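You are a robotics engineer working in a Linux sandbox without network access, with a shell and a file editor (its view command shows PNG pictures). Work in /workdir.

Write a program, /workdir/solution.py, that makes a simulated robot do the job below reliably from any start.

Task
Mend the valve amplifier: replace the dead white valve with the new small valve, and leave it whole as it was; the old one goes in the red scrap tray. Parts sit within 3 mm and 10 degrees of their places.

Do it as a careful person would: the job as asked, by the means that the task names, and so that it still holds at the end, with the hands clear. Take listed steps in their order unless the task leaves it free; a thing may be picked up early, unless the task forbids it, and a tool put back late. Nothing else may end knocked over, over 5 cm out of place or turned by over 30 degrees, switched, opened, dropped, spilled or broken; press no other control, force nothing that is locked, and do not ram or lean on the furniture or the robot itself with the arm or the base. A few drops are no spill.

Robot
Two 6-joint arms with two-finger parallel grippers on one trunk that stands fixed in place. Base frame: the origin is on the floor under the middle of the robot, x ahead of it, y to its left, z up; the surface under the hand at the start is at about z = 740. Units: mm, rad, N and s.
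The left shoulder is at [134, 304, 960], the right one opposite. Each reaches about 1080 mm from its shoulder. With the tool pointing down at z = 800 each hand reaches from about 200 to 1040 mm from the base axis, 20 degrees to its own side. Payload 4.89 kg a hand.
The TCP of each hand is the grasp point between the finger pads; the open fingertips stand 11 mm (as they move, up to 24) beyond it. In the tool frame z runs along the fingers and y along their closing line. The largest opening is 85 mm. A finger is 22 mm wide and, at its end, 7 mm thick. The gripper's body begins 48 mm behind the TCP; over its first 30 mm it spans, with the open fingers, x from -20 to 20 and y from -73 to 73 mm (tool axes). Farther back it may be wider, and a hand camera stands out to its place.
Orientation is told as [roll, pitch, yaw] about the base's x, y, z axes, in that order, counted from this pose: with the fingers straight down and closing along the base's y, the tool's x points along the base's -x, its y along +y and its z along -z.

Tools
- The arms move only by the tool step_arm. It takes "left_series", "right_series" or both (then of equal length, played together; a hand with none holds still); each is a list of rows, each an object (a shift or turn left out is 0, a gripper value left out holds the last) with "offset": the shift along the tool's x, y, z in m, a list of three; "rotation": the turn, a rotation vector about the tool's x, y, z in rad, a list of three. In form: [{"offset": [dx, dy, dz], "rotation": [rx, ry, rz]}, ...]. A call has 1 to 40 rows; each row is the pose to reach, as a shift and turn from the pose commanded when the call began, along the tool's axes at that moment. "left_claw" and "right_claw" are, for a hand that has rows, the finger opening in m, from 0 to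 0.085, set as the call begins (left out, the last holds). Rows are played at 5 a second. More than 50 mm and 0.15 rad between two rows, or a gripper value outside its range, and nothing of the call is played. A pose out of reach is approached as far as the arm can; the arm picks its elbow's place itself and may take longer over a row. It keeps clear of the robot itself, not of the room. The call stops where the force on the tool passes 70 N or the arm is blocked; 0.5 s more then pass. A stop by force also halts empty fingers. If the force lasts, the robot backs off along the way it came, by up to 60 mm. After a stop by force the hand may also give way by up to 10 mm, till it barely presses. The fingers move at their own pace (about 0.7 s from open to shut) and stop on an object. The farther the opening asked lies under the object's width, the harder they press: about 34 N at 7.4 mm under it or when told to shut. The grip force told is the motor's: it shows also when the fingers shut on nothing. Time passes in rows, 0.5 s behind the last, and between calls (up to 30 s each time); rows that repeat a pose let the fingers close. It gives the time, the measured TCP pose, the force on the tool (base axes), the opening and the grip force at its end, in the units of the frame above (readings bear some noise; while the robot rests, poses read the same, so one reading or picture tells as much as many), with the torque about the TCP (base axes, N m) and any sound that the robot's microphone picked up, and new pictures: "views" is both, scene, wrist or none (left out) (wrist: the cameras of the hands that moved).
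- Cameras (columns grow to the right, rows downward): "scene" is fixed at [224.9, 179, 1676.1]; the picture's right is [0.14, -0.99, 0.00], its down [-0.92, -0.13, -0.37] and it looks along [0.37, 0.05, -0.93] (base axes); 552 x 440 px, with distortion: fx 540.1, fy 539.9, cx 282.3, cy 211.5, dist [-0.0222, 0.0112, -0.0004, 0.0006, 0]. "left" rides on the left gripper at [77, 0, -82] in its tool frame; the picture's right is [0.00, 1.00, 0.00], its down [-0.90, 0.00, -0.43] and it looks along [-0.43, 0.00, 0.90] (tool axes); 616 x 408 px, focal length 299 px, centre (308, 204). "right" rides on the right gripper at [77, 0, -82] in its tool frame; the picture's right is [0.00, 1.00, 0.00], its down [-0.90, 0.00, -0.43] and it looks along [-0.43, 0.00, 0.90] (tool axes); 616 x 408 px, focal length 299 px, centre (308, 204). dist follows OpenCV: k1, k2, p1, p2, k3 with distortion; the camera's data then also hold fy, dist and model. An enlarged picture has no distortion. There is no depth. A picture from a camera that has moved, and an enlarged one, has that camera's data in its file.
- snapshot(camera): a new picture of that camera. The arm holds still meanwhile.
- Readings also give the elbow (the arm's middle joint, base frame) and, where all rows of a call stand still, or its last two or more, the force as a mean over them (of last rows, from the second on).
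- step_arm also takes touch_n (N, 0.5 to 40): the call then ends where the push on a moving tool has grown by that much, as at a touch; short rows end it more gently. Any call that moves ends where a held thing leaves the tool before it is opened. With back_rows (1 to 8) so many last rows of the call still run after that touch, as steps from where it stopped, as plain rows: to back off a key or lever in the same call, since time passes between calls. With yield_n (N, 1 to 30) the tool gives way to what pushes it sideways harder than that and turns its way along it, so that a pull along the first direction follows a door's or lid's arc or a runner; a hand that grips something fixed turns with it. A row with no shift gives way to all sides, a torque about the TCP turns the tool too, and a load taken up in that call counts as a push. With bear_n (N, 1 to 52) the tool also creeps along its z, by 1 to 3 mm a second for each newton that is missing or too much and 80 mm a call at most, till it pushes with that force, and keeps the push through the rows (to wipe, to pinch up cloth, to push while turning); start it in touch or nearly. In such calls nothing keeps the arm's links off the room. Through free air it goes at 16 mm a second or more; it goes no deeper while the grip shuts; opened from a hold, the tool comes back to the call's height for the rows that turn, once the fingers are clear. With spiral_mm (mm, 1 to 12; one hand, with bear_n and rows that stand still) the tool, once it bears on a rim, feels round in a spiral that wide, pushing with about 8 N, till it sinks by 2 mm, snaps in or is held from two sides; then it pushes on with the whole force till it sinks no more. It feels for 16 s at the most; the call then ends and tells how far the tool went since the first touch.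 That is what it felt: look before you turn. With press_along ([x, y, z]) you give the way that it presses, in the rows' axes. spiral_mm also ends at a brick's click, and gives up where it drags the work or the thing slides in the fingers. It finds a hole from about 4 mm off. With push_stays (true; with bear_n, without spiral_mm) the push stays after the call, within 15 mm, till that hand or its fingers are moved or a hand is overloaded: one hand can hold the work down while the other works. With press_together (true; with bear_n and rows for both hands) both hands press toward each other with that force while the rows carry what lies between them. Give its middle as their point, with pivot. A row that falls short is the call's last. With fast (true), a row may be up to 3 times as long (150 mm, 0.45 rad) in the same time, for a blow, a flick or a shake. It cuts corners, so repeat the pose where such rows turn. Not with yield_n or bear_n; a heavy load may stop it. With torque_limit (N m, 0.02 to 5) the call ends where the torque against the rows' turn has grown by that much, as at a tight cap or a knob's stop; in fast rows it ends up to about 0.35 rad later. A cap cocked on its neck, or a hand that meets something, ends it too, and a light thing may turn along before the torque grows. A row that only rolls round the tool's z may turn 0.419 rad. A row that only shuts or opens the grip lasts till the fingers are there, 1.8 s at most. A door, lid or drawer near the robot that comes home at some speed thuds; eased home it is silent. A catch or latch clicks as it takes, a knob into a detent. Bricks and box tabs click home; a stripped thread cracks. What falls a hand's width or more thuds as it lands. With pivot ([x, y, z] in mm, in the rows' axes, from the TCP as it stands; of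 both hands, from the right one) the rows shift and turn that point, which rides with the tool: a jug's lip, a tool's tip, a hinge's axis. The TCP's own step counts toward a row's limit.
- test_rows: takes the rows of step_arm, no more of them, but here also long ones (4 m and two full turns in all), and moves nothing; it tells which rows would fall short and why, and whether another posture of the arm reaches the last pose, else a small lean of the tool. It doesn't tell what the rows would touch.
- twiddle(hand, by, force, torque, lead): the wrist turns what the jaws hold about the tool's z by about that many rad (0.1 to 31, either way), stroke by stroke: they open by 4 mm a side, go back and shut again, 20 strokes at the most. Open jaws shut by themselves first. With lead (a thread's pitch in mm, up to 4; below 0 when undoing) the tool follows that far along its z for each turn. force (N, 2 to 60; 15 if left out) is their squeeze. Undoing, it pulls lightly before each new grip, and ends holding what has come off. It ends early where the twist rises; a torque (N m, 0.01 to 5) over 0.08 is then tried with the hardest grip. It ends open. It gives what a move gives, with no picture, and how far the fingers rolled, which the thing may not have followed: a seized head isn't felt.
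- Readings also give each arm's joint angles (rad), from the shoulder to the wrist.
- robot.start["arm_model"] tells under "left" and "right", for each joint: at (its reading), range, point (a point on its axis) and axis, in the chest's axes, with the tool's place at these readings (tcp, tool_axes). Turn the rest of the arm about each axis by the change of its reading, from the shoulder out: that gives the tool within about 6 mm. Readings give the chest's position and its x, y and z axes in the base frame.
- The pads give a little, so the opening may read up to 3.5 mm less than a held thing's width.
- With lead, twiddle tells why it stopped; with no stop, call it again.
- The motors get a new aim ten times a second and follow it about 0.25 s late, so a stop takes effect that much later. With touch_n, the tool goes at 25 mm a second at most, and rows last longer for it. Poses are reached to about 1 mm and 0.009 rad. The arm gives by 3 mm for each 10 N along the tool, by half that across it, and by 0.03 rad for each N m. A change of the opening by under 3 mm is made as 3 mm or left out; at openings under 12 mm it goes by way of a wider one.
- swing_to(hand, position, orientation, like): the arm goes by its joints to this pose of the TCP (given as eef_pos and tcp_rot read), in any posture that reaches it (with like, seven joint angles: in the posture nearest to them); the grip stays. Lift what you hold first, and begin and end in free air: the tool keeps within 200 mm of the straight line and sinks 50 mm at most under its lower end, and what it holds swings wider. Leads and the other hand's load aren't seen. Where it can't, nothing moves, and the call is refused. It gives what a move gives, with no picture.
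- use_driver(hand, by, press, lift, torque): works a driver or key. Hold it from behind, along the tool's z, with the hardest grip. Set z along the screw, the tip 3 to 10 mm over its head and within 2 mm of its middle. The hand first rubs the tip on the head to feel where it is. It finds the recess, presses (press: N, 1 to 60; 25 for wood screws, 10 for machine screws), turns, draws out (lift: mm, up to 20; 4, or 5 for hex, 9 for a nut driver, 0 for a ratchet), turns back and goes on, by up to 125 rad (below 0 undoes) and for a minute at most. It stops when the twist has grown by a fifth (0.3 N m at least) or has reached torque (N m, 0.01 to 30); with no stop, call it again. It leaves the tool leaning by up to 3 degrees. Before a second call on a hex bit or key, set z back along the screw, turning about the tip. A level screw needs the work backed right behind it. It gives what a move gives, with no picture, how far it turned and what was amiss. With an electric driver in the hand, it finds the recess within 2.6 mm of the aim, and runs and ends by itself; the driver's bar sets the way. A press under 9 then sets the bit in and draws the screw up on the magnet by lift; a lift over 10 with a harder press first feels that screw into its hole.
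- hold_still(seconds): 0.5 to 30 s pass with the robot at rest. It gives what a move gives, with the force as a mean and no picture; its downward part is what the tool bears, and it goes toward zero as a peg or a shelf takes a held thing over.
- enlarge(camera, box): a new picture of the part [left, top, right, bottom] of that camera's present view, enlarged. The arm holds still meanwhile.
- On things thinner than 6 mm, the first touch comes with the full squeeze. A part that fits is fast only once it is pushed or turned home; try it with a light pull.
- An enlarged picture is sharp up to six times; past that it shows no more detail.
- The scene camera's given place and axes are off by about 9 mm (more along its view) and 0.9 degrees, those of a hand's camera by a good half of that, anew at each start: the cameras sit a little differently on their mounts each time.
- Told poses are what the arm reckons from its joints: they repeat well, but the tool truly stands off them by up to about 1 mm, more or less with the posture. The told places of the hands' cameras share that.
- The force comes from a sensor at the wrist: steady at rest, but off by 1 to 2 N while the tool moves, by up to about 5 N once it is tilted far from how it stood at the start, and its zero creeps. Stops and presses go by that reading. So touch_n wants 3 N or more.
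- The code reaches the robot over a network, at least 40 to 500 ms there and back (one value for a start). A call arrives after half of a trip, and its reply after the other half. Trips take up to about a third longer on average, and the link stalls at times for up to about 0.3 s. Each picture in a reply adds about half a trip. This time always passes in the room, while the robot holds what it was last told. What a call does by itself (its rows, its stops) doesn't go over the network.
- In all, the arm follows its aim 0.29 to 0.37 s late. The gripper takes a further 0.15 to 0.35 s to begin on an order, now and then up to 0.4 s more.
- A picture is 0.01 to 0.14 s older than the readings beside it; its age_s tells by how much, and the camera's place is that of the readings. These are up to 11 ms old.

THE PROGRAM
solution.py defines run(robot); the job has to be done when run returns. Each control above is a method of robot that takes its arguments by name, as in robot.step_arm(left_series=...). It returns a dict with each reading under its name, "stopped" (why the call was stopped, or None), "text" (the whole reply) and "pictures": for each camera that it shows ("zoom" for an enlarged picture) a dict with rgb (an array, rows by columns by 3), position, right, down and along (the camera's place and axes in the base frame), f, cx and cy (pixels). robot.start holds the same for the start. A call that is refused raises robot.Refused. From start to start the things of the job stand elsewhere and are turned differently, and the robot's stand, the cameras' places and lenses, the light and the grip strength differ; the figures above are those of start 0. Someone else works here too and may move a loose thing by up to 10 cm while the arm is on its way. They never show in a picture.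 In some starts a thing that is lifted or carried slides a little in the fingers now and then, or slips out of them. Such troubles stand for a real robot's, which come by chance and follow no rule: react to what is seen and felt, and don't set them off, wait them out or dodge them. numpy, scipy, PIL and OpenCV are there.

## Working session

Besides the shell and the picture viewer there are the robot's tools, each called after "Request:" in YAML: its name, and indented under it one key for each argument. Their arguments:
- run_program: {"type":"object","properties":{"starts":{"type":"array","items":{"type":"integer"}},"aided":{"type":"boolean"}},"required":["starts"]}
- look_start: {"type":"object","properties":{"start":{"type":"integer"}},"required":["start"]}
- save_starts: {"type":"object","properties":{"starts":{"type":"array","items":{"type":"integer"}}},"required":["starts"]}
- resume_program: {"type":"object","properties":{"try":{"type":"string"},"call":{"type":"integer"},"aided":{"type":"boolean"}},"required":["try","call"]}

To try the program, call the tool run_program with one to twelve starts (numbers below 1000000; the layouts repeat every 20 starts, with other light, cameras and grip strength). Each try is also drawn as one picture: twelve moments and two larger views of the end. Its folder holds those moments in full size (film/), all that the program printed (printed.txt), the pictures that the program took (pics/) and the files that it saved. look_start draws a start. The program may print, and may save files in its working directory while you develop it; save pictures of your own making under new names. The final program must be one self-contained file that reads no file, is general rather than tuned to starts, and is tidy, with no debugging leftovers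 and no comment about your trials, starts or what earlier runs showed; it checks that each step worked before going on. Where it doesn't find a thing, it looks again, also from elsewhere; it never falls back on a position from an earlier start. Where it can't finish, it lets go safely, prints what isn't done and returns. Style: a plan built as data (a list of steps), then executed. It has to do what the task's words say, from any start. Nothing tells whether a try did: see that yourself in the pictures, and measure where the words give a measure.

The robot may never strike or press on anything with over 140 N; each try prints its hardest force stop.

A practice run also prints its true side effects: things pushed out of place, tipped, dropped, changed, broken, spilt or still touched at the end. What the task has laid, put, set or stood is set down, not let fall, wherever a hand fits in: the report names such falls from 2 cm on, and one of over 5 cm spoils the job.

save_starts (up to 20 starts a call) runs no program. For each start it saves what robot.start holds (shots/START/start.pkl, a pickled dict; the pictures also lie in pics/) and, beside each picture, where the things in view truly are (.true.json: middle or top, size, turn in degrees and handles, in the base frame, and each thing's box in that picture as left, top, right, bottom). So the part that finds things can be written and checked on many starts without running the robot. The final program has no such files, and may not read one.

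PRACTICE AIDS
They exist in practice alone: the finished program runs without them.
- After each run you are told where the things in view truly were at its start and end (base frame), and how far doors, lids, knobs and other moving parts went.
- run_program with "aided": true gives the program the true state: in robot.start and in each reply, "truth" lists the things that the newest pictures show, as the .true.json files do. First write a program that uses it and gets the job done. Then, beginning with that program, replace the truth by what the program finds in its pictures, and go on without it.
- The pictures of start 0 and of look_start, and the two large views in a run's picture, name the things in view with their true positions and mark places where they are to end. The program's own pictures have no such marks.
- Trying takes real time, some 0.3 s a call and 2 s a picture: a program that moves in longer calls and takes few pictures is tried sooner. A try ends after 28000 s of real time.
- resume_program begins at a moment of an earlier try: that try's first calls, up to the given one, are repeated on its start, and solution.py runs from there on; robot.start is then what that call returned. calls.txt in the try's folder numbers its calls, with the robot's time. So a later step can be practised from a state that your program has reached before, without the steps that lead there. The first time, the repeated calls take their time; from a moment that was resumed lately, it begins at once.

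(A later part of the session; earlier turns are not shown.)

```bash
cd /workdir && sed -n 1,400p dev/p3_job.py
```

```text
# ------------------------------------------------------------------------------------- the job

# Where, counted from the socket, the can is best stood and a part is best laid to be taken anew.
CAN_SPOT, SPARE_SPOT = (-150, 45), (-150, 180)


@dataclass(eq=False)
class Part:
    name: str
    kind: Kind
    where: str  # "socket", "loose" (in it, not home), "standing", "lying", "tray", "hand" or "lost"
    pose: np.ndarray = None

    @property
    def gape(self):
        return 2 * self.kind.girth + 16


class Bench:
    """What is known of the bench, and the looks that keep it up to date."""

    def __init__(self, robot):
        self.arm, self.room = Arm(robot, "left"), Room()
        self.pilot = Pilot(self.arm, self.room)
        self.eyes = Eyes(self.pilot)
        self.can = Part("can", CAN, "socket")
        self.old = Part("dead valve", VALVE, "socket")
        self.new = Part("new valve", VALVE, "lost")
        self.socket = self.block = self.tray = self.held = self.grip = None
        self.grip_seen, self.overviews = False, []

    # ---- bookkeeping

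    def near(self, x, y, z=TABLE):
        """A point counted from the socket: x away from the amplifier's front, y to the left."""
        return place(self.socket, (-x, -y, z - DECK))

    def seat(self, part):
        return moved(self.socket, Z * part.kind.seat)

    def perch(self):
        """Where a valve's foot is when it stands in the block."""
        return rigid((*self.block[:2, 3], BLOCK_TOP - SPIGOT))

    def held_pose(self):
        return self.arm.pose @ inverse(self.grip)

    def held_by_top(self):
        return self.grip[2, 2] < -0.9

    def note(self, part, where, pose=None):
        part.where, part.pose = where, part.pose if pose is None else pose
        self.room.forget(part.name)
        if where not in ("hand", "lost"):
            self.room.put_part(part.name, part.kind, part.pose)
        if self.held is part and where != "hand":
            self.held, self.pilot.load = None, np.zeros((0, 4))

    def note_grip(self, part, grip):
        self.note(part, "hand")
        self.held, self.grip, self.pilot.load = part, grip, part_balls(part.kind, inverse(grip))

    def note_socket(self, pose):
        self.socket = frame((*pose[:2, 3], DECK), Z, pose[:3, 0])
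        body = moved(self.socket, -Z * DECK) @ spin(math.pi)
        for name, boxes in (("chassis", CHASSIS), ("fittings", FITTINGS), ("pedals", PEDALS)):
            self.room.put(name, body, boxes)
        self.pilot.crossings = [self.near(-170, y)[:2] for y in (0, 170)]
        for part in (self.can, self.old):
            if part.where == "socket":
                self.note(part, "socket", self.seat(part))

    def note_block(self, pose):
        self.block = pose
        self.room.put("block", pose, [((0, 0, 11), (30, 30, 11), 0)])

    def note_tray(self, pose):
        self.tray = pose
        self.room.put("tray", pose, TRAY_WALLS)

    def lose(self, part, trouble):
        """Give a part up as lost. Till it is found it may stand anywhere about its last place."""
        self.note(part, "lost", self.held_pose() if self.held is part else None)
        x, y, z = middle(part.kind, part.pose)
        self.room.put("unseen", rigid((x, y, TABLE)), [((0, 0, 0), (25, 25, min(z + 45, DECK + 95) - TABLE), 0)])
        return Trouble("the %s %s" % (part.name, trouble))

    # ---- looking

    def masked(self, view, shown=()):
        return view.without(self.room.boxes(("table", "trunk", "wall", "unseen", *shown)), 3.0)

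    def glance(self, template, pose, shown, reach=12.0):
        """Look from where the hand is at a thing that ought to be at about this pose."""
        view = self.eyes.shoot(place(pose, template.centre), template.size + reach + 10)
        return pinpoint(self.masked(view, shown), template, pose, reach)

    def confirm(self, template, pose, shown):
        """Go and look closely at a thing that ought to be at about this pose: its pose, or None."""
        with contextlib.suppress(NoRoom):
            self.eyes.visit(place(pose, template.centre), 240)
            found = self.glance(template, pose, shown, 42.0)
            return found.pose if found.score > template.least else None

    def locate(self, name, template, last, usual, shown=()):
        """Look for the block or the tray: where it was last, then round about, also from other sides."""
        self.room.forget(name)
        pose = None if last is None else self.confirm(template, last, shown)
        around = usual if last is None else last[:3, 3]
        for yaw in (0.0, 1.0, -1.0):
            with contextlib.suppress(NoRoom):
                if pose is None:
                    self.eyes.visit(around, 300 if self.held else 400, yaw)
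                    found = search([self.masked(self.eyes.shoot(around), shown)], template, around, 220)
                    pose = self.confirm(template, found.pose, shown) if found.score > template.least - 0.15 else None
        if pose is None:
            raise Trouble("the %s is not to be seen" % name)
        return pose

    def find_block(self, template=BLOCK):
        self.note_block(self.locate("block", template, self.block, self.near(20, 300)))

    def find_tray(self):
        self.note_tray(self.locate("tray", TRAY, self.tray, self.near(20, -190), [self.old.name]))

    def find(self, part):
        """Look for a part: where it was last, then all over the bench."""
        was = part.where
        self.note(part, "lost")
        where, pose = "standing", self.find_in_holder(part)
        if pose is None:
            where, pose = "lying", self.find_on_bench(part, was != "lost")
        if part is self.can and pose[2, 2] > 0.97:
            where, pose = "standing", frame(pose[:3, 3], Z, self.socket[:3, 0])
        if part is self.old and np.all(np.abs(place(inverse(self.tray), middle(VALVE, pose))) < (60, 40, 25)):
            where = "tray"
        if where == "standing" and apart(pose, self.socket) < 8:
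            where = "loose"
        self.note(part, where, pose)
        self.room.forget("unseen")

    def find_in_holder(self, part):
        """Look for a valve that was last upright in or over the socket or the block."""
        found, upright = None, part.kind is VALVE and part.pose is not None and part.pose[2, 2] > 0.5
        if upright and apart(part.pose, self.socket) < 80:
            found = self.study(part, self.seat(part), (180, 250, 110), (0.7, 0.7, 5))
        elif upright and apart(part.pose, self.block) < 80:
            block, look = self.block, lambda: self.study(part, self.perch(), (270, 190, 340), (3, 3, 0.3))
            found = look()
            if not found:
                self.find_block(FILLED_BLOCK)
                if apart(block, self.block) > 6:
                    found = look()
                else:
                    self.note_block(block)
        return found and found.pose

    def find_on_bench(self, part, undisturbed):
        """Go over the bench piece by piece, the nearest first, and examine whatever looks like the part."""
        last = self.near(0, 300) if part.pose is None else middle(part.kind, part.pose)
        pose = self.examine(part, last) if undisturbed else None
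        pieces = [self.near(x, y) for x in (-250, -105, 40, 185) for y in (-180, 90, 360)]
        pieces = [np.r_[last[:2], TABLE]] + sorted(pieces, key=lambda piece: np.linalg.norm(piece - last))
        ruled_out = []
        for (yaw, pitch), around in itertools.product(((0.0, 0.45), (0.7, 0.1)), pieces):
            view = None
            for _ in range(2):
                if pose is not None:
                    return pose
                with contextlib.suppress(NoRoom):
                    if view is None:
                        self.eyes.visit(around, 300, yaw, pitch, (0, -0.2))
                        view = self.eyes.shoot(around, 135)
                    found = self.hunt(part, [view], around, (90, 145), ruled_out)
                    if found.score < part.kind.least + 0.07:
                        break
                    ruled_out.append(middle(part.kind, found.pose))
                    pose = self.examine(part, ruled_out[-1])
        raise Trouble("the %s is not to be seen" % part.name)

    def hunt(self, part, views, around, reach, ruled_out=()):
        inside = (self.old.name, self.new.name) if part is self.can else ()

        def gaps(points):
            fresh = np.all([np.linalg.norm((points - spot)[:, :2], axis=1) > 25 for spot in ruled_out], axis=0)
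            return fresh * self.room.gaps(points, ("block", "tray", "leaflet", "wall", "trunk", "unseen", *inside))

        return hunt(views, part.kind, around, reach, gaps)

    def examine(self, part, around):
        """Look closely from three sides for a part about this point: its pose, or None."""
        views = []
        for yaw, pitch in ((1.2, -0.15), (-1.2, -0.15), (0.0, 0.35)):
            with contextlib.suppress(NoRoom):
                self.eyes.visit(around, 240, yaw, pitch, bulk=30)
                views.append(self.eyes.shoot(around, 105))
        found = self.hunt(part, views, around, (45, 45)) if views else Find(0.0, None)
        if found.score < part.kind.least or part.kind is VALVE and self.is_other(part, views, found.pose):
            return None
        edges = align_free(views, part.kind.drum, found.pose)
        return edges.pose if edges.score > 0.45 else found.pose

    def is_other(self, valve, views, pose):
        """Whether the valve seen at this pose is not the one looked for, but the other, moved by someone."""
        other, white = self.new if valve is self.old else self.old, whiteness(views, pose)
        about = other.where in ("lying", "tray") and apart(other.pose, pose) < 180
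        return about and (white > 0.65 if other is self.old else white < 0.2)

    def portrait(self, part, pose, own=False):
        drum = part.kind.drum
        return self.eyes.shoot(place(pose, Z * (drum.low + drum.high) / 2), (drum.high - drum.low) * 0.6 + 22, own)

    def sight(self, part, pose, play=(3.0, 3.0, 0.5)):
        """From where the hand is: how well an upright part shows near this pose, its pose, the view."""
        view = self.portrait(part, pose)
        finds = [align([view], part.kind.drum, sliding(moved(pose, Z * rise)), play) for rise in (0, 2 * play[2])]
        best = max(finds, key=lambda find: find.score - 0.01 * find.pose[2, 3])
        return best.score, best.pose, view

    def study(self, valve, foot, sides, play):
        """Look at an upright valve from these bearings till its stripe shows. None if there is no valve.

        The pose found has its x axis through the stripe, or else, with no score, to the side not seen.
        """
        unseen, at = np.zeros(3), None
        self.room.put_part("unseen", VALVE, foot)
        for side in degrees(*sides):
            with contextlib.suppress(NoRoom):
                self.eyes.visit(place(foot, Z * 25), 170, wrap(side - math.pi), -0.25)
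                score, pose, view = self.sight(valve, foot, play)
                if score > 0.5:
                    found = stripe(view, pose)
                    if found.score > 0.2:
                        return found
                    unseen, at = unseen + heading(bearing((pose - view.pose)[:3, 3])), pose[:3, 3]
        return None if at is None else Find(0.0, frame(at, Z, unseen))

    def inspect(self, play=None):
        """Measure how the held part sits in the fingers: within play, or else wherever it has slid."""
        part, tool, pose = self.held, self.arm.pose, self.held_pose()
        view = self.portrait(part, pose, True)
        drum = part.kind.drum
        found = align_held(view, drum, tool, pose, play) if play else search_held(view, drum, tool, pose)
        self.grip_seen = found.score > 0.45
        if self.grip_seen:
            self.note_grip(part, inverse(found.pose) @ tool)
        return view

    def free_spots(self, wish, radius):
        """The best few bare places on the bench before the amplifier, with their costs."""
        spots = []
        for x, y in itertools.product(range(-120, -211, -30), range(-135, 331, 45)):
            spot = self.near(x, y)
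            probes = (spot + lattice(*[np.linspace(-radius, radius, 7)] * 2, [0]))[None]
            bare = any(view.means(probes).grain[0] < 0.02 for view in self.overviews)
            if self.room.clearance(np.array([[*spot, radius]]), ("table",)) > 0:
                spots.append((math.hypot(x - wish[0], y - wish[1]) / 100 + 3 * (not bare), spot))
        return sorted(spots, key=lambda spot: spot[0])[:6]


class Handler(Bench):
    """Picks parts up, carries them and puts them down."""

    def __init__(self, robot):
        super().__init__(robot)
        self.arm.watch, self.width = self.check_held, 0.0
        self.dice, self.misses, self.shifted = np.random.default_rng(0), 0, set()
        self.mishaps = (Trouble, robot.Refused, ValueError, cv2.error)

    def check_held(self):
        part = self.held
        if part and self.arm.opening < self.width - 2:
            trouble = self.lose(part, "has slipped out of the fingers")
            self.arm.line(moved(self.arm.aim, Z * 50), claw=part.gape)
            raise trouble

    # ---- places, as lists of (cost, pose)

    def stands(self, part):
        """Where a part may be stood up: the can on the bare bench, a valve in the block."""
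        spots = self.free_spots(CAN_SPOT, 45) if part is self.can else [(0.0, self.perch()[:3, 3])]
        return [(cost, rigid(spot, Z * yaw)) for cost, spot in spots for yaw in circle(24)]

    def beds(self):
        """Where the dead valve may be laid in the tray, best with its top toward the robot."""
        yaws = [(abs(turn), bearing(self.tray[:3, 0]) + half + turn)
                for half in (0, math.pi) for turn in degrees(0, 12, -12, 24, -24)]
        return [(cost + 0.3 * (1 + math.cos(yaw)), lying(VALVE, *self.tray[:2, 3], yaw, TRAY_FLOOR))
                for cost, yaw in yaws]

    def rests(self, part):
        """Where a part may be laid on the bare bench."""
        return [(cost + 0.2 * abs(yaw - math.pi), lying(part.kind, *spot[:2], yaw))
                for cost, spot in self.free_spots(SPARE_SPOT, 65) for yaw in circle(12)]

    @staticmethod
    def placings(places, grip, hover, sag=0.0):
        """Options to put a part down with this grip; a lying one is rolled till the hand is on top."""
        for cost, pose in places:
            if pose[2, 2] < 0.5:
                pose, sag = pose @ spin(-bearing(-grip[:3, 2])), 0.0
                tips = place(pose @ grip, lattice((-11, 11), [0], [PAD_TIP]))[:, 2].min()
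                pose = moved(pose, Z * np.clip(TABLE + 1 - tips, 0, 15))
            goal = pose @ grip
            yield Option(cost, [moved(goal, Z * hover), moved(goal, -Z * sag), backed(goal, 55)], pose)

    @staticmethod
    def takings(pose, grips, lift):
        """Options to take a part that is at this pose."""
        for cost, grip in grips:
            yield Option(cost, [backed(pose @ grip, 55), pose @ grip, moved(pose @ grip, Z * lift)], grip)

    def sequel(self, part, places):
        """A function that tells what it costs to put the part at one of these places with a grip."""
        known = {}

        def cost(grip):
            key = (round(grip[2, 0], 1), round(grip[2, 2], 1), round(grip[2, 3] / 4))
            if key not in known:
                best = self.pilot.choose(self.placings(places, grip, 40, 7.0), part.gape - 6, (part.name,))
                known[key] = best.cost if best else math.inf
            return known[key]

        return cost

    # ---- picking up

    def approach(self, part, grips, lift, sequel=None, wider=0.0):
        """Take the open fingers to just before the part, for the best grip that catches nothing else."""
        inside = (self.old.name, self.new.name) if part is self.can and part.where != "lying" else ()
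        ignore, gape, shut = (part.name, *inside), part.gape + wider, 2 * part.kind.radius
        swept = np.vstack([hand_balls(width)[:16] for width in (shut, (shut + gape) / 2)])
        grips = [(cost + min(self.misses, 3) * self.dice.random(), grip) for cost, grip in grips
                 if self.room.clearance(carried(part.pose @ grip, swept), (*ignore, "table")) > -1]
        return self.pilot.reach(self.takings(part.pose, grips, lift), gape, ignore, sequel=sequel).note

    def grasp(self, part, grip, lift):
        """From just before the part: go in, shut the fingers and lift it."""
        goal, upright = part.pose @ grip, part.pose[2, 2] > 0.5
        width = 2 * (part.kind.girth if place(grip, Z * 12)[2] < 38 else part.kind.radius)
        self.arm.line(backed(goal, 40), rest=1)
        blocked = self.arm.line(goal, 5.0, touch_n=10)
        if not blocked:
            self.arm.fingers(2 * part.kind.radius - 10)
        if blocked or not 0.88 < self.arm.opening / width < 1.075:
            self.misses += 1
            self.arm.fingers(max(part.gape, self.arm.opening))
            self.arm.line(backed(goal, 55), 10.0)
            raise self.lose(part, "did not come between the fingers")
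        self.misses, self.width = 0, min(self.arm.opening, 2 * part.kind.radius)
        self.note_grip(part, squared(inverse(part.pose) @ self.arm.pose))
        self.inspect((2.0, 0.7, 0.4, 0.02) if upright else (0.7, 0.7, 3.0, 0.02))
        self.lift(lift)

    def lift(self, height):
        """Draw the held part straight up till it is seen to have risen this far, should it slide."""
        goal = self.held_pose()[2, 3] + height
        for _ in range(3):
            loose, top = (moved(self.arm.aim, Z * rise) for rise in (min(height, 16), height))
            self.arm.play(between(self.arm.aim, loose, 2.5, 0.1) + between(loose, top, 12, 0.1))
            self.inspect()
            height = goal - self.held_pose()[2, 3] if self.grip_seen else 20
            if height < 4:
                return

    def pick_up(self, part, places, steady):
        """Pick a lying part up so that it can be put at one of these places; lay it better at need.

        Unless it is known to be steady, see just before the grasp that it is still there.
        """
        rolls, any_lean = degrees(0, 8, -8, 16, -16), degrees(0, 12, -12, 24, -24, 36, -36, 46, -46)
        anywhere = part.kind._replace(stations=(*part.kind.stations, 25))
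        choices = [(side_grips(part.kind, LEANS, rolls), self.sequel(part, places), 0),
                   (side_grips(anywhere, any_lean, rolls), None, 0),
                   (grips_round(part.kind, any_lean) if abs(part.pose[2, 2]) > 0.7 else [], None, 0),
                   (side_grips(anywhere, any_lean, rolls[:3], degrees(15, -15, 25, -25)), None, 10),
                   (side_grips(anywhere, any_lean, rolls, degrees(0, 10, -10)), None, -9)]
        for grips, sequel, wider in choices:
            with contextlib.suppress(NoRoom):
                grip = self.approach(part, grips, 40, sequel, wider)
                break
        else:
            return self.make_room(part)
        if not steady and self.sight(part, part.pose, (2, 2, 1))[0] < 0.35:
            raise self.lose(part, "is not where it was")
        self.grasp(part, grip, 40)
        if not sequel:
            self.lay_better(places)

    def make_room(self, part):
        """Draw the tray or the block, once, a little away from a part wedged beside it; else draw the part out."""
        balls = part_balls(part.kind, part.pose)
        for name, pose, face, find in (("tray", self.tray, TRAY_FLOOR, self.find_tray),
                                       ("block", self.block, BLOCK_TOP, self.find_block)):
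            if name not in self.shifted and self.room.clearance(balls, set(self.room.groups) - {name}) < 12:
                self.shifted.add(name)
                shift = 32 * unit(min((pose[:3, 3] - balls[:, :3]) * [1, 1, 0], key=np.linalg.norm))
                tools = [moved(attitude(bearing(shift) + turn), (*pose[:2, 3], face + PAD_TIP)) for turn in circle(4)]
```

```bash
cd /workdir && sed -n 400,778p dev/p3_job.py
```

```text
                tools = [moved(attitude(bearing(shift) + turn), (*pose[:2, 3], face + PAD_TIP)) for turn in circle(4)]
                self.slide([(0.0, tool, shift) for tool in tools], name)
                return find()
        return self.drag(part)

    def slide(self, strokes, name):
        """Bear with the fingertips on a thing and slide it, by the best stroke (cost, tool pose, shift)."""
        options = [Option(cost, [backed(tool, 30), tool, *(moved(tool, shift * t - Z * 3) for t in (0.5, 1))], shift)
                   for cost, tool, shift in strokes]
        best = self.pilot.reach(options, STRADDLE, [name], STRADDLE + 8)
        self.arm.line(backed(best.poses[1], -6), 1.5, touch_n=4)
        landed = np.linalg.norm((self.arm.pose - best.poses[1])[:3, 3]) < 8
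        if landed:
            self.arm.line(moved(self.arm.aim, best.note), 4.0, bear_n=5, press_along=self.arm.downward)
        self.arm.line(backed(self.arm.aim, 40), 5.0)
        return best.note * landed

    def drag(self, part):
        """Straddle a part that the open hand can't get at, bear on it and draw it out into the open."""
        kind, ignore, strokes = part.kind, (part.name, "table"), []
        cramped = min(self.room.clearance(part_balls(kind, part.pose), ignore), 0)
        for way, distance in itertools.product(circle(12) + bearing(part.pose[:3, 2]), (40, 70, 100, 130, 160)):
            shift = heading(way) * distance
            passes = [self.room.clearance(part_balls(kind, moved(part.pose, shift * t)), ignore)
                      for t in np.linspace(0.1, 1, 10)]
            end = middle(kind, part.pose) + shift
            upheld = self.room.gaps(end[None], (part.name,))[0] < kind.girth + 25 and end[0] > self.near(-190, 0)[0]
            if upheld and min(passes) > cramped - 6 and passes[-1] > cramped + 10:
                toll = distance / 100 - min(passes[-1], 40) / 10
                strokes += [(cost + toll + self.dice.random(), part.pose @ grip, shift)
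                            for cost, grip in straddles(kind)]
        self.note(part, "lying", moved(part.pose, self.slide(strokes, part.name)))

    def take(self, part, places):
        """Get a part that is lying about or lost into the hand, unless it is found to be well placed."""
        for _ in range(5):
            last = part.pose if part.where == "lost" else None
            if part.where in ("lost", "lying"):
                self.find(part)
            if part.where != "lying":
                return
            self.pick_up(part, places, last is not None and apart(last, part.pose) < 4)
        if part.where == "lying":
            raise Trouble("the %s lies awkwardly" % part.name)

    def take_by_top(self, part):
        """Get a part into the fingers from above, with the camera on the side of its x axis."""
        if part.where == "hand" and self.held_by_top():
            return
        self.stand_up(part)
        if part.kind is VALVE:
            self.find(part)
        if part.where == "lying":
            raise Trouble("the %s does not stand" % part.name)
        lift = 100 if part is self.can and part.where != "standing" else 30
        grip = self.approach(part, top_grips(part.kind), lift)
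        score, pose, view = self.sight(part, part.pose)
        if part is self.can and upside_down(view, pose):
            self.turn_over(part)
            raise Trouble("the can stood upside down")
        if score < 0.35:
            raise self.lose(part, "is not where it was")
        if part is self.can:
            self.note(part, part.where, pose)
        self.grasp(part, grip, lift)

    def take_by_side(self, part, places):
        """Take an upright part so that it can be laid at one of these places."""
        self.grasp(part, self.approach(part, grips_round(part.kind, LEANS), 25, self.sequel(part, places)), 25)

    def turn_over(self, part):
        """Lay down a part that stands on its head, so that it can be picked up the right way round."""
        self.take_by_side(part, self.rests(part))
        self.note_grip(part, rigid(Z * part.kind.length, X * math.pi) @ self.grip)
        self.lay_better(self.stands(part))

    # ---- putting down

    def carry(self, places, hover, ignore=(), sequel=None):
        """Bring the held part over the best of these places, anew if it has swung; return that place."""
        for _ in range(3):
            grip = self.grip
            pose = self.pilot.reach(self.placings(places, grip, hover), None, ignore, self.held.gape - 6, sequel).note
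            self.inspect()
            if np.linalg.norm(turn_of(inverse(grip) @ self.grip)) < 0.15:
                break
        return pose

    def lay_better(self, places):
        """Lay the held part on the bench so that it can be taken anew for one of these places."""
        part, then = self.held, self.sequel(self.held, places)

        def retaking(pose):
            grips = [(cost, grip) for cost, grip in side_grips(part.kind, LEANS) if grip[2, 0] < 0]
            best = self.pilot.choose(self.takings(frame(pose[:3, 3], pose[:3, 2], Z), grips, 40), part.gape, (), then)
            return best.cost if best else 5.0

        self.set_down(self.carry(self.rests(part), 55, (), retaking), "lying")

    def deliver(self, places, hover):
        """Carry the held part; if it is held too awkwardly for these places, lay it down to take it anew."""
        with contextlib.suppress(NoRoom):
            pose = self.carry(places, hover)
            if self.grip_seen or self.held_by_top():
                return pose
        self.lay_better(places)
        raise Trouble("the part was held awkwardly")

    def feel_down(self, goal, beyond):
        """Go down to goal and on, slowly at the end. Returns how far short of goal it touched, or None."""
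        slow = moved(goal, Z * 4)
        rows = between(self.arm.aim, slow, 4.0, 0.05) + between(slow, moved(goal, -Z * beyond), 1.3, 0.05)
        return float((self.arm.pose - goal)[2, 3]) if self.arm.play(rows, touch_n=5) else None

    def press(self, force, rows, **options):
        self.arm.play([self.arm.aim] * rows, bear_n=force, press_along=self.arm.downward, **options)

    def feel_in(self, goal, beyond, hole=True):
        """Like feel_down, but where the held part lands on a rim, feel round for the hole."""
        short = self.feel_down(goal, beyond)
        if hole and short is not None and 6 < short < 20:
            self.press(6, 3, spiral_mm=4)
            short = float((self.arm.pose - goal)[2, 3])
        return short

    def set_down(self, pose, where):
        """The held part hangs over its place: lower it till it rests there, and let go."""
        part, goal = self.held, pose @ self.grip
        self.arm.line(moved(goal, Z * max(20.0, (self.arm.aim - goal)[2, 3])), rest=1)
        short = self.feel_in(goal, 12.0, part.kind is VALVE and where == "standing")
        if short is None or short > 8 and where != "lying":
            self.arm.line(moved(self.arm.aim, Z * 25), 10.0)
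            raise Trouble("the %s found no footing" % part.name)
        if short > 8:
            self.press(8, 5)  # one end is down first: this swings it level between the pads
        self.release(where, pose)

    def release(self, where, pose):
        part = self.held
        self.arm.fingers(part.gape - 6)
        self.note(part, where, pose)
        self.arm.line(backed(self.arm.aim, 55), 10.0, rest=1)

    def stand_up(self, part):
        """Get a part that is lying, lost or in the hand to stand."""
        self.take(part, self.stands(part))
        if part.where != "hand":
            return
        facing = bearing((self.socket if self.held_by_top() else self.held_pose())[:3, 0])
        pose = self.deliver([(cost + 0.2 * abs(wrap(bearing(pose[:3, 0]) - facing)), pose)
                             for cost, pose in self.stands(part)], 35)
        if part.kind is VALVE:
            self.check_place(FILLED_BLOCK if self.held_by_top() else BLOCK, self.block, "block", self.find_block)
        self.set_down(pose, "standing")
        score, pose, _ = self.sight(part, pose)
        if score < 0.35:
            raise self.lose(part, "does not stand")
        if part is self.can:
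            self.note(part, "standing", pose)

    def check_place(self, template, pose, name, find):
        """With the hand over the tray or the block, see that it is still there."""
        seen = self.glance(template, pose, [name])
        if seen.score < 0.42 or apart(seen.pose, pose) > 9:
            find()
            raise Trouble("the %s is not where it was" % name)

    def line_up(self, valve):
        """Bring the held valve over the socket, its stripe at the key. Tells whether that could be done."""
        seat, rim = self.seat(valve), ring(valve.kind.girth, 0)
        with contextlib.suppress(NoRoom):
            self.carry([(0.0, seat)], 30)
            for _ in range(3):
                found = stripe(self.inspect(), self.held_pose())
                if found.score < 0.35:
                    return False
                self.note_grip(valve, inverse(found.pose) @ self.arm.pose)
                if np.abs(place(self.held_pose(), rim) - place(seat, rim))[:, :2].max() < 0.5:
                    break
                self.carry([(0.0, seat)], 20)
            return True
        return False

    def push_home(self, part):
        """The held part hangs over the socket: lower it, feel it in and press till it clicks."""
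        self.arm.heard = ""
        for twist in degrees(0, 5, -5) if part.kind is VALVE else [0.0]:
            seated = self.seat(part) @ spin(twist) @ self.grip
            self.arm.line(moved(seated, Z * 20), 5.0, rest=1)
            if (self.feel_in(seated, 5.0) or 0) < 6:
                break
        else:
            self.arm.line(moved(seated, Z * 30), 4.0)
            raise Trouble("the %s does not go in" % part.name)
        self.press(30, 6)
        if not self.clicked():
            self.press(42, 6)
        self.release("socket", self.seat(part))
        if not self.clicked():
            self.note(part, "loose")
            raise Trouble("the %s has not clicked home" % part.name)

    def clicked(self):
        heard = self.arm.heard
        return max(heard.rfind("snap"), heard.rfind("click")) > heard.rfind("pop")

    def let_go(self):
        """Put whatever is in the hand on the bench, as gently as may be."""
        ways = [(self.stands, "standing"), (self.rests, "lying")]
        for places, where in ways if self.held is self.can else reversed(ways):
            with contextlib.suppress(*self.mishaps):
                if self.held:
                    self.set_down(self.carry(places(self.held), 55), where)
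        with contextlib.suppress(*self.mishaps):
            if self.held:
                self.feel_down(moved(self.arm.aim, -Z * 4), self.arm.aim[2, 3] - TABLE)
                self.release("lost", None)


class Job(Handler):
    """The steps of the repair. Each takes up from whatever state a failed try has left."""

    def __init__(self, robot):
        super().__init__(robot)
        self.spare = Arm(robot, "right")

    def survey(self):
        self.spare.line(moved(attitude(0), (420, -350, 1100)), 45, 0.14)
        self.room.put("unseen", np.eye(4), [((900, 200, TABLE), (600, 600, 265), 0)])
        for x, y in ((680, 170), (800, 170), (560, 170), (680, 0), (680, 300)):
            around = np.array([x, y, TABLE])
            self.eyes.visit(around, 470, pitch=0.25)
            self.overviews = [self.eyes.shoot(around)]
            found = search(self.overviews, standing_can(DECK), around, 280, 4)
            if found.score > 0.55:
                break
        else:
            raise Trouble("the blue can is not to be seen")
        self.note_socket(found.pose @ spin(math.pi))
        for x, y in ((90, -90), (40, 250)):
            self.eyes.visit(self.near(x, y), 430)
            self.overviews.append(self.eyes.shoot(self.near(x, y)))
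        wall = search([self.masked(self.overviews[-1])], WALL, self.near(0, 500), (0, 220), 4, 0, 0.1)
        if wall.score > 0.4:
            self.room.put("wall", wall.pose, [((0, 500, 0), (2000, 500, 2000), 0)])
        self.room.forget("unseen")

    def calibrate(self):
        views, target = [], self.near(0, 0, DECK + 60)
        for yaw, pitch, distance, aside in (
                (1.5, 0, 175, (0, 0)), (0.4, 0.1, 230, (0.65, -0.1)), (0, -0.1, 300, (0, -0.3)),
                (-0.4, 0.1, 230, (-0.65, -0.1)), (-1.5, 0, 175, (0, 0)), (0, 0, 175, (0, 0))):
            self.eyes.visit(target, distance, yaw, pitch, aside)
            views.append(self.eyes.shoot(target, 65))
        found = calibrate(views, self.seat(self.can))
        if found.score < 0.6:
            self.eyes.error[:] = 0
            raise Trouble("the views of the can do not agree")
        self.note_socket(found.pose)

    def find_things(self):
        def views():
            return [self.masked(view, ["leaflet"]) for view in self.overviews]

        block = search(views()[2:], BLOCK, self.near(0, 300), (250, 170))
        tray = search(views()[1:2], TRAY, self.near(0, -190), (250, 150))
        if block.score > BLOCK.least:
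            self.note_block(block.pose)
        if tray.score > TRAY.least:
            self.note_tray(tray.pose)
        leaflet = search(views(), LEAFLET, self.near(220, 60), (100, 200), 8, 0, 0.3)
        self.room.put("leaflet", leaflet.pose, LEAFLET_SHEET)
        if self.block is None:
            self.find_block()
        if self.tray is None:
            self.find_tray()
        self.find(self.new)

    def remove_can(self):
        can = self.can
        if can.where == "lost":
            self.find(can)
        if can.where not in ("lying", "hand") and can.pose[2, 3] > TABLE + 20:
            self.take_by_top(can)
        self.stand_up(can)

    def read_key(self):
        found = self.study(self.old, self.seat(self.old), (180, 210, 150, 300, 60), (1, 1, 1))
        if not found or not found.score:
            raise Trouble("the dead valve's stripe is not to be seen")
        self.note_socket(frame(self.socket[:3, 3], Z, found.pose[:3, 0]))
        self.room.forget("unseen")

    def scrap_old(self):
        old = self.old
        if old.where != "hand":
            self.find_tray()
        self.take(old, self.beds())
        if old.where not in ("hand", "tray"):
            self.take_by_side(old, self.beds())
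        if old.where == "hand":
            pose = self.deliver(self.beds(), 45)
            self.check_place(TRAY, self.tray, "tray", self.find_tray)
            self.set_down(pose, "tray")
        self.find(old)
        if old.where != "tray":
            raise Trouble("the dead valve is not in the tray")

    def stand_new(self):
        self.stand_up(self.new)

    def fit_new(self):
        new = self.new
        self.take_by_top(new)
        if not self.line_up(new):
            self.stand_up(new)
            raise Trouble("the new valve could not be lined up with the key")
        self.push_home(new)
        self.find(new)
        off = inverse(self.seat(new)) @ new.pose
        if np.linalg.norm(off[:3, 3]) > 4 or abs(bearing(off[:3, 0])) > math.radians(8):
            raise Trouble("the new valve does not sit in its place")
        self.note(new, "socket", self.seat(new))

    def fit_can(self):
        can = self.can
        self.take_by_top(can)
        if apart(self.held_pose(), self.socket) > 8 or self.held_pose()[2, 3] > DECK + 80:
            self.carry([(0.0, self.seat(can))], 105, (self.new.name,))
            self.arm.line(moved(self.seat(can) @ self.grip, Z * 96), rest=1)
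            if self.arm.line(moved(self.seat(can) @ self.grip, Z * 22), 5.0, rest=2, touch_n=6):
                self.arm.line(moved(self.arm.aim, Z * (DECK + 105 - self.held_pose()[2, 3])), 10.0)
                raise Trouble("the can does not go over the valve")
        self.inspect()
        self.push_home(can)
        self.eyes.visit(self.near(0, 0, DECK + 60), 200, pitch=-0.2)
        score, pose, _ = self.sight(can, self.seat(can), (1, 1, 3))
        if score < 0.5 or np.linalg.norm((pose - self.socket)[:3, 3]) > 4:
            raise self.lose(can, "does not sit in its place")

    def draw_back(self):
        self.pilot.reach([Option(cost, [moved(attitude(0), self.near(x, y, DECK + 250))])
                          for cost, (x, y) in enumerate(((-200, 220), (-140, 220), (-140, 120), (-100, 0)))])


Step = namedtuple("Step", "name action tries")

PLAN = [
    Step("survey the bench", Job.survey, 3),
    Step("find the socket", Job.calibrate, 3),
    Step("find the tray, the block and the new valve", Job.find_things, 3),
    Step("take the can off and stand it aside", Job.remove_can, 10),
    Step("find the way round that the socket is keyed", Job.read_key, 2),
    Step("lay the dead valve in the red tray", Job.scrap_old, 10),
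    Step("see where the block is now", Job.find_block, 2),
    Step("stand the new valve in its block", Job.stand_new, 10),
    Step("push the new valve home", Job.fit_new, 10),
    Step("put the can back on", Job.fit_can, 10),
    Step("see that the dead valve is still in the tray", Job.scrap_old, 4),
    Step("draw the hand back", Job.draw_back, 2),
]


def run(robot):
    job = Job(robot)
    for number, step in enumerate(PLAN):
        for failures in range(step.tries):
            try:
                step.action(job)
                break
            except job.mishaps as mishap:
                print("%s: %s" % (step.name, mishap))
            if failures % 3 == 2:
                job.let_go()
        else:
            job.let_go()
            print("Not done: " + "; ".join(left.name for left in PLAN[number:]))
            return
    print("The valve is replaced.")
```

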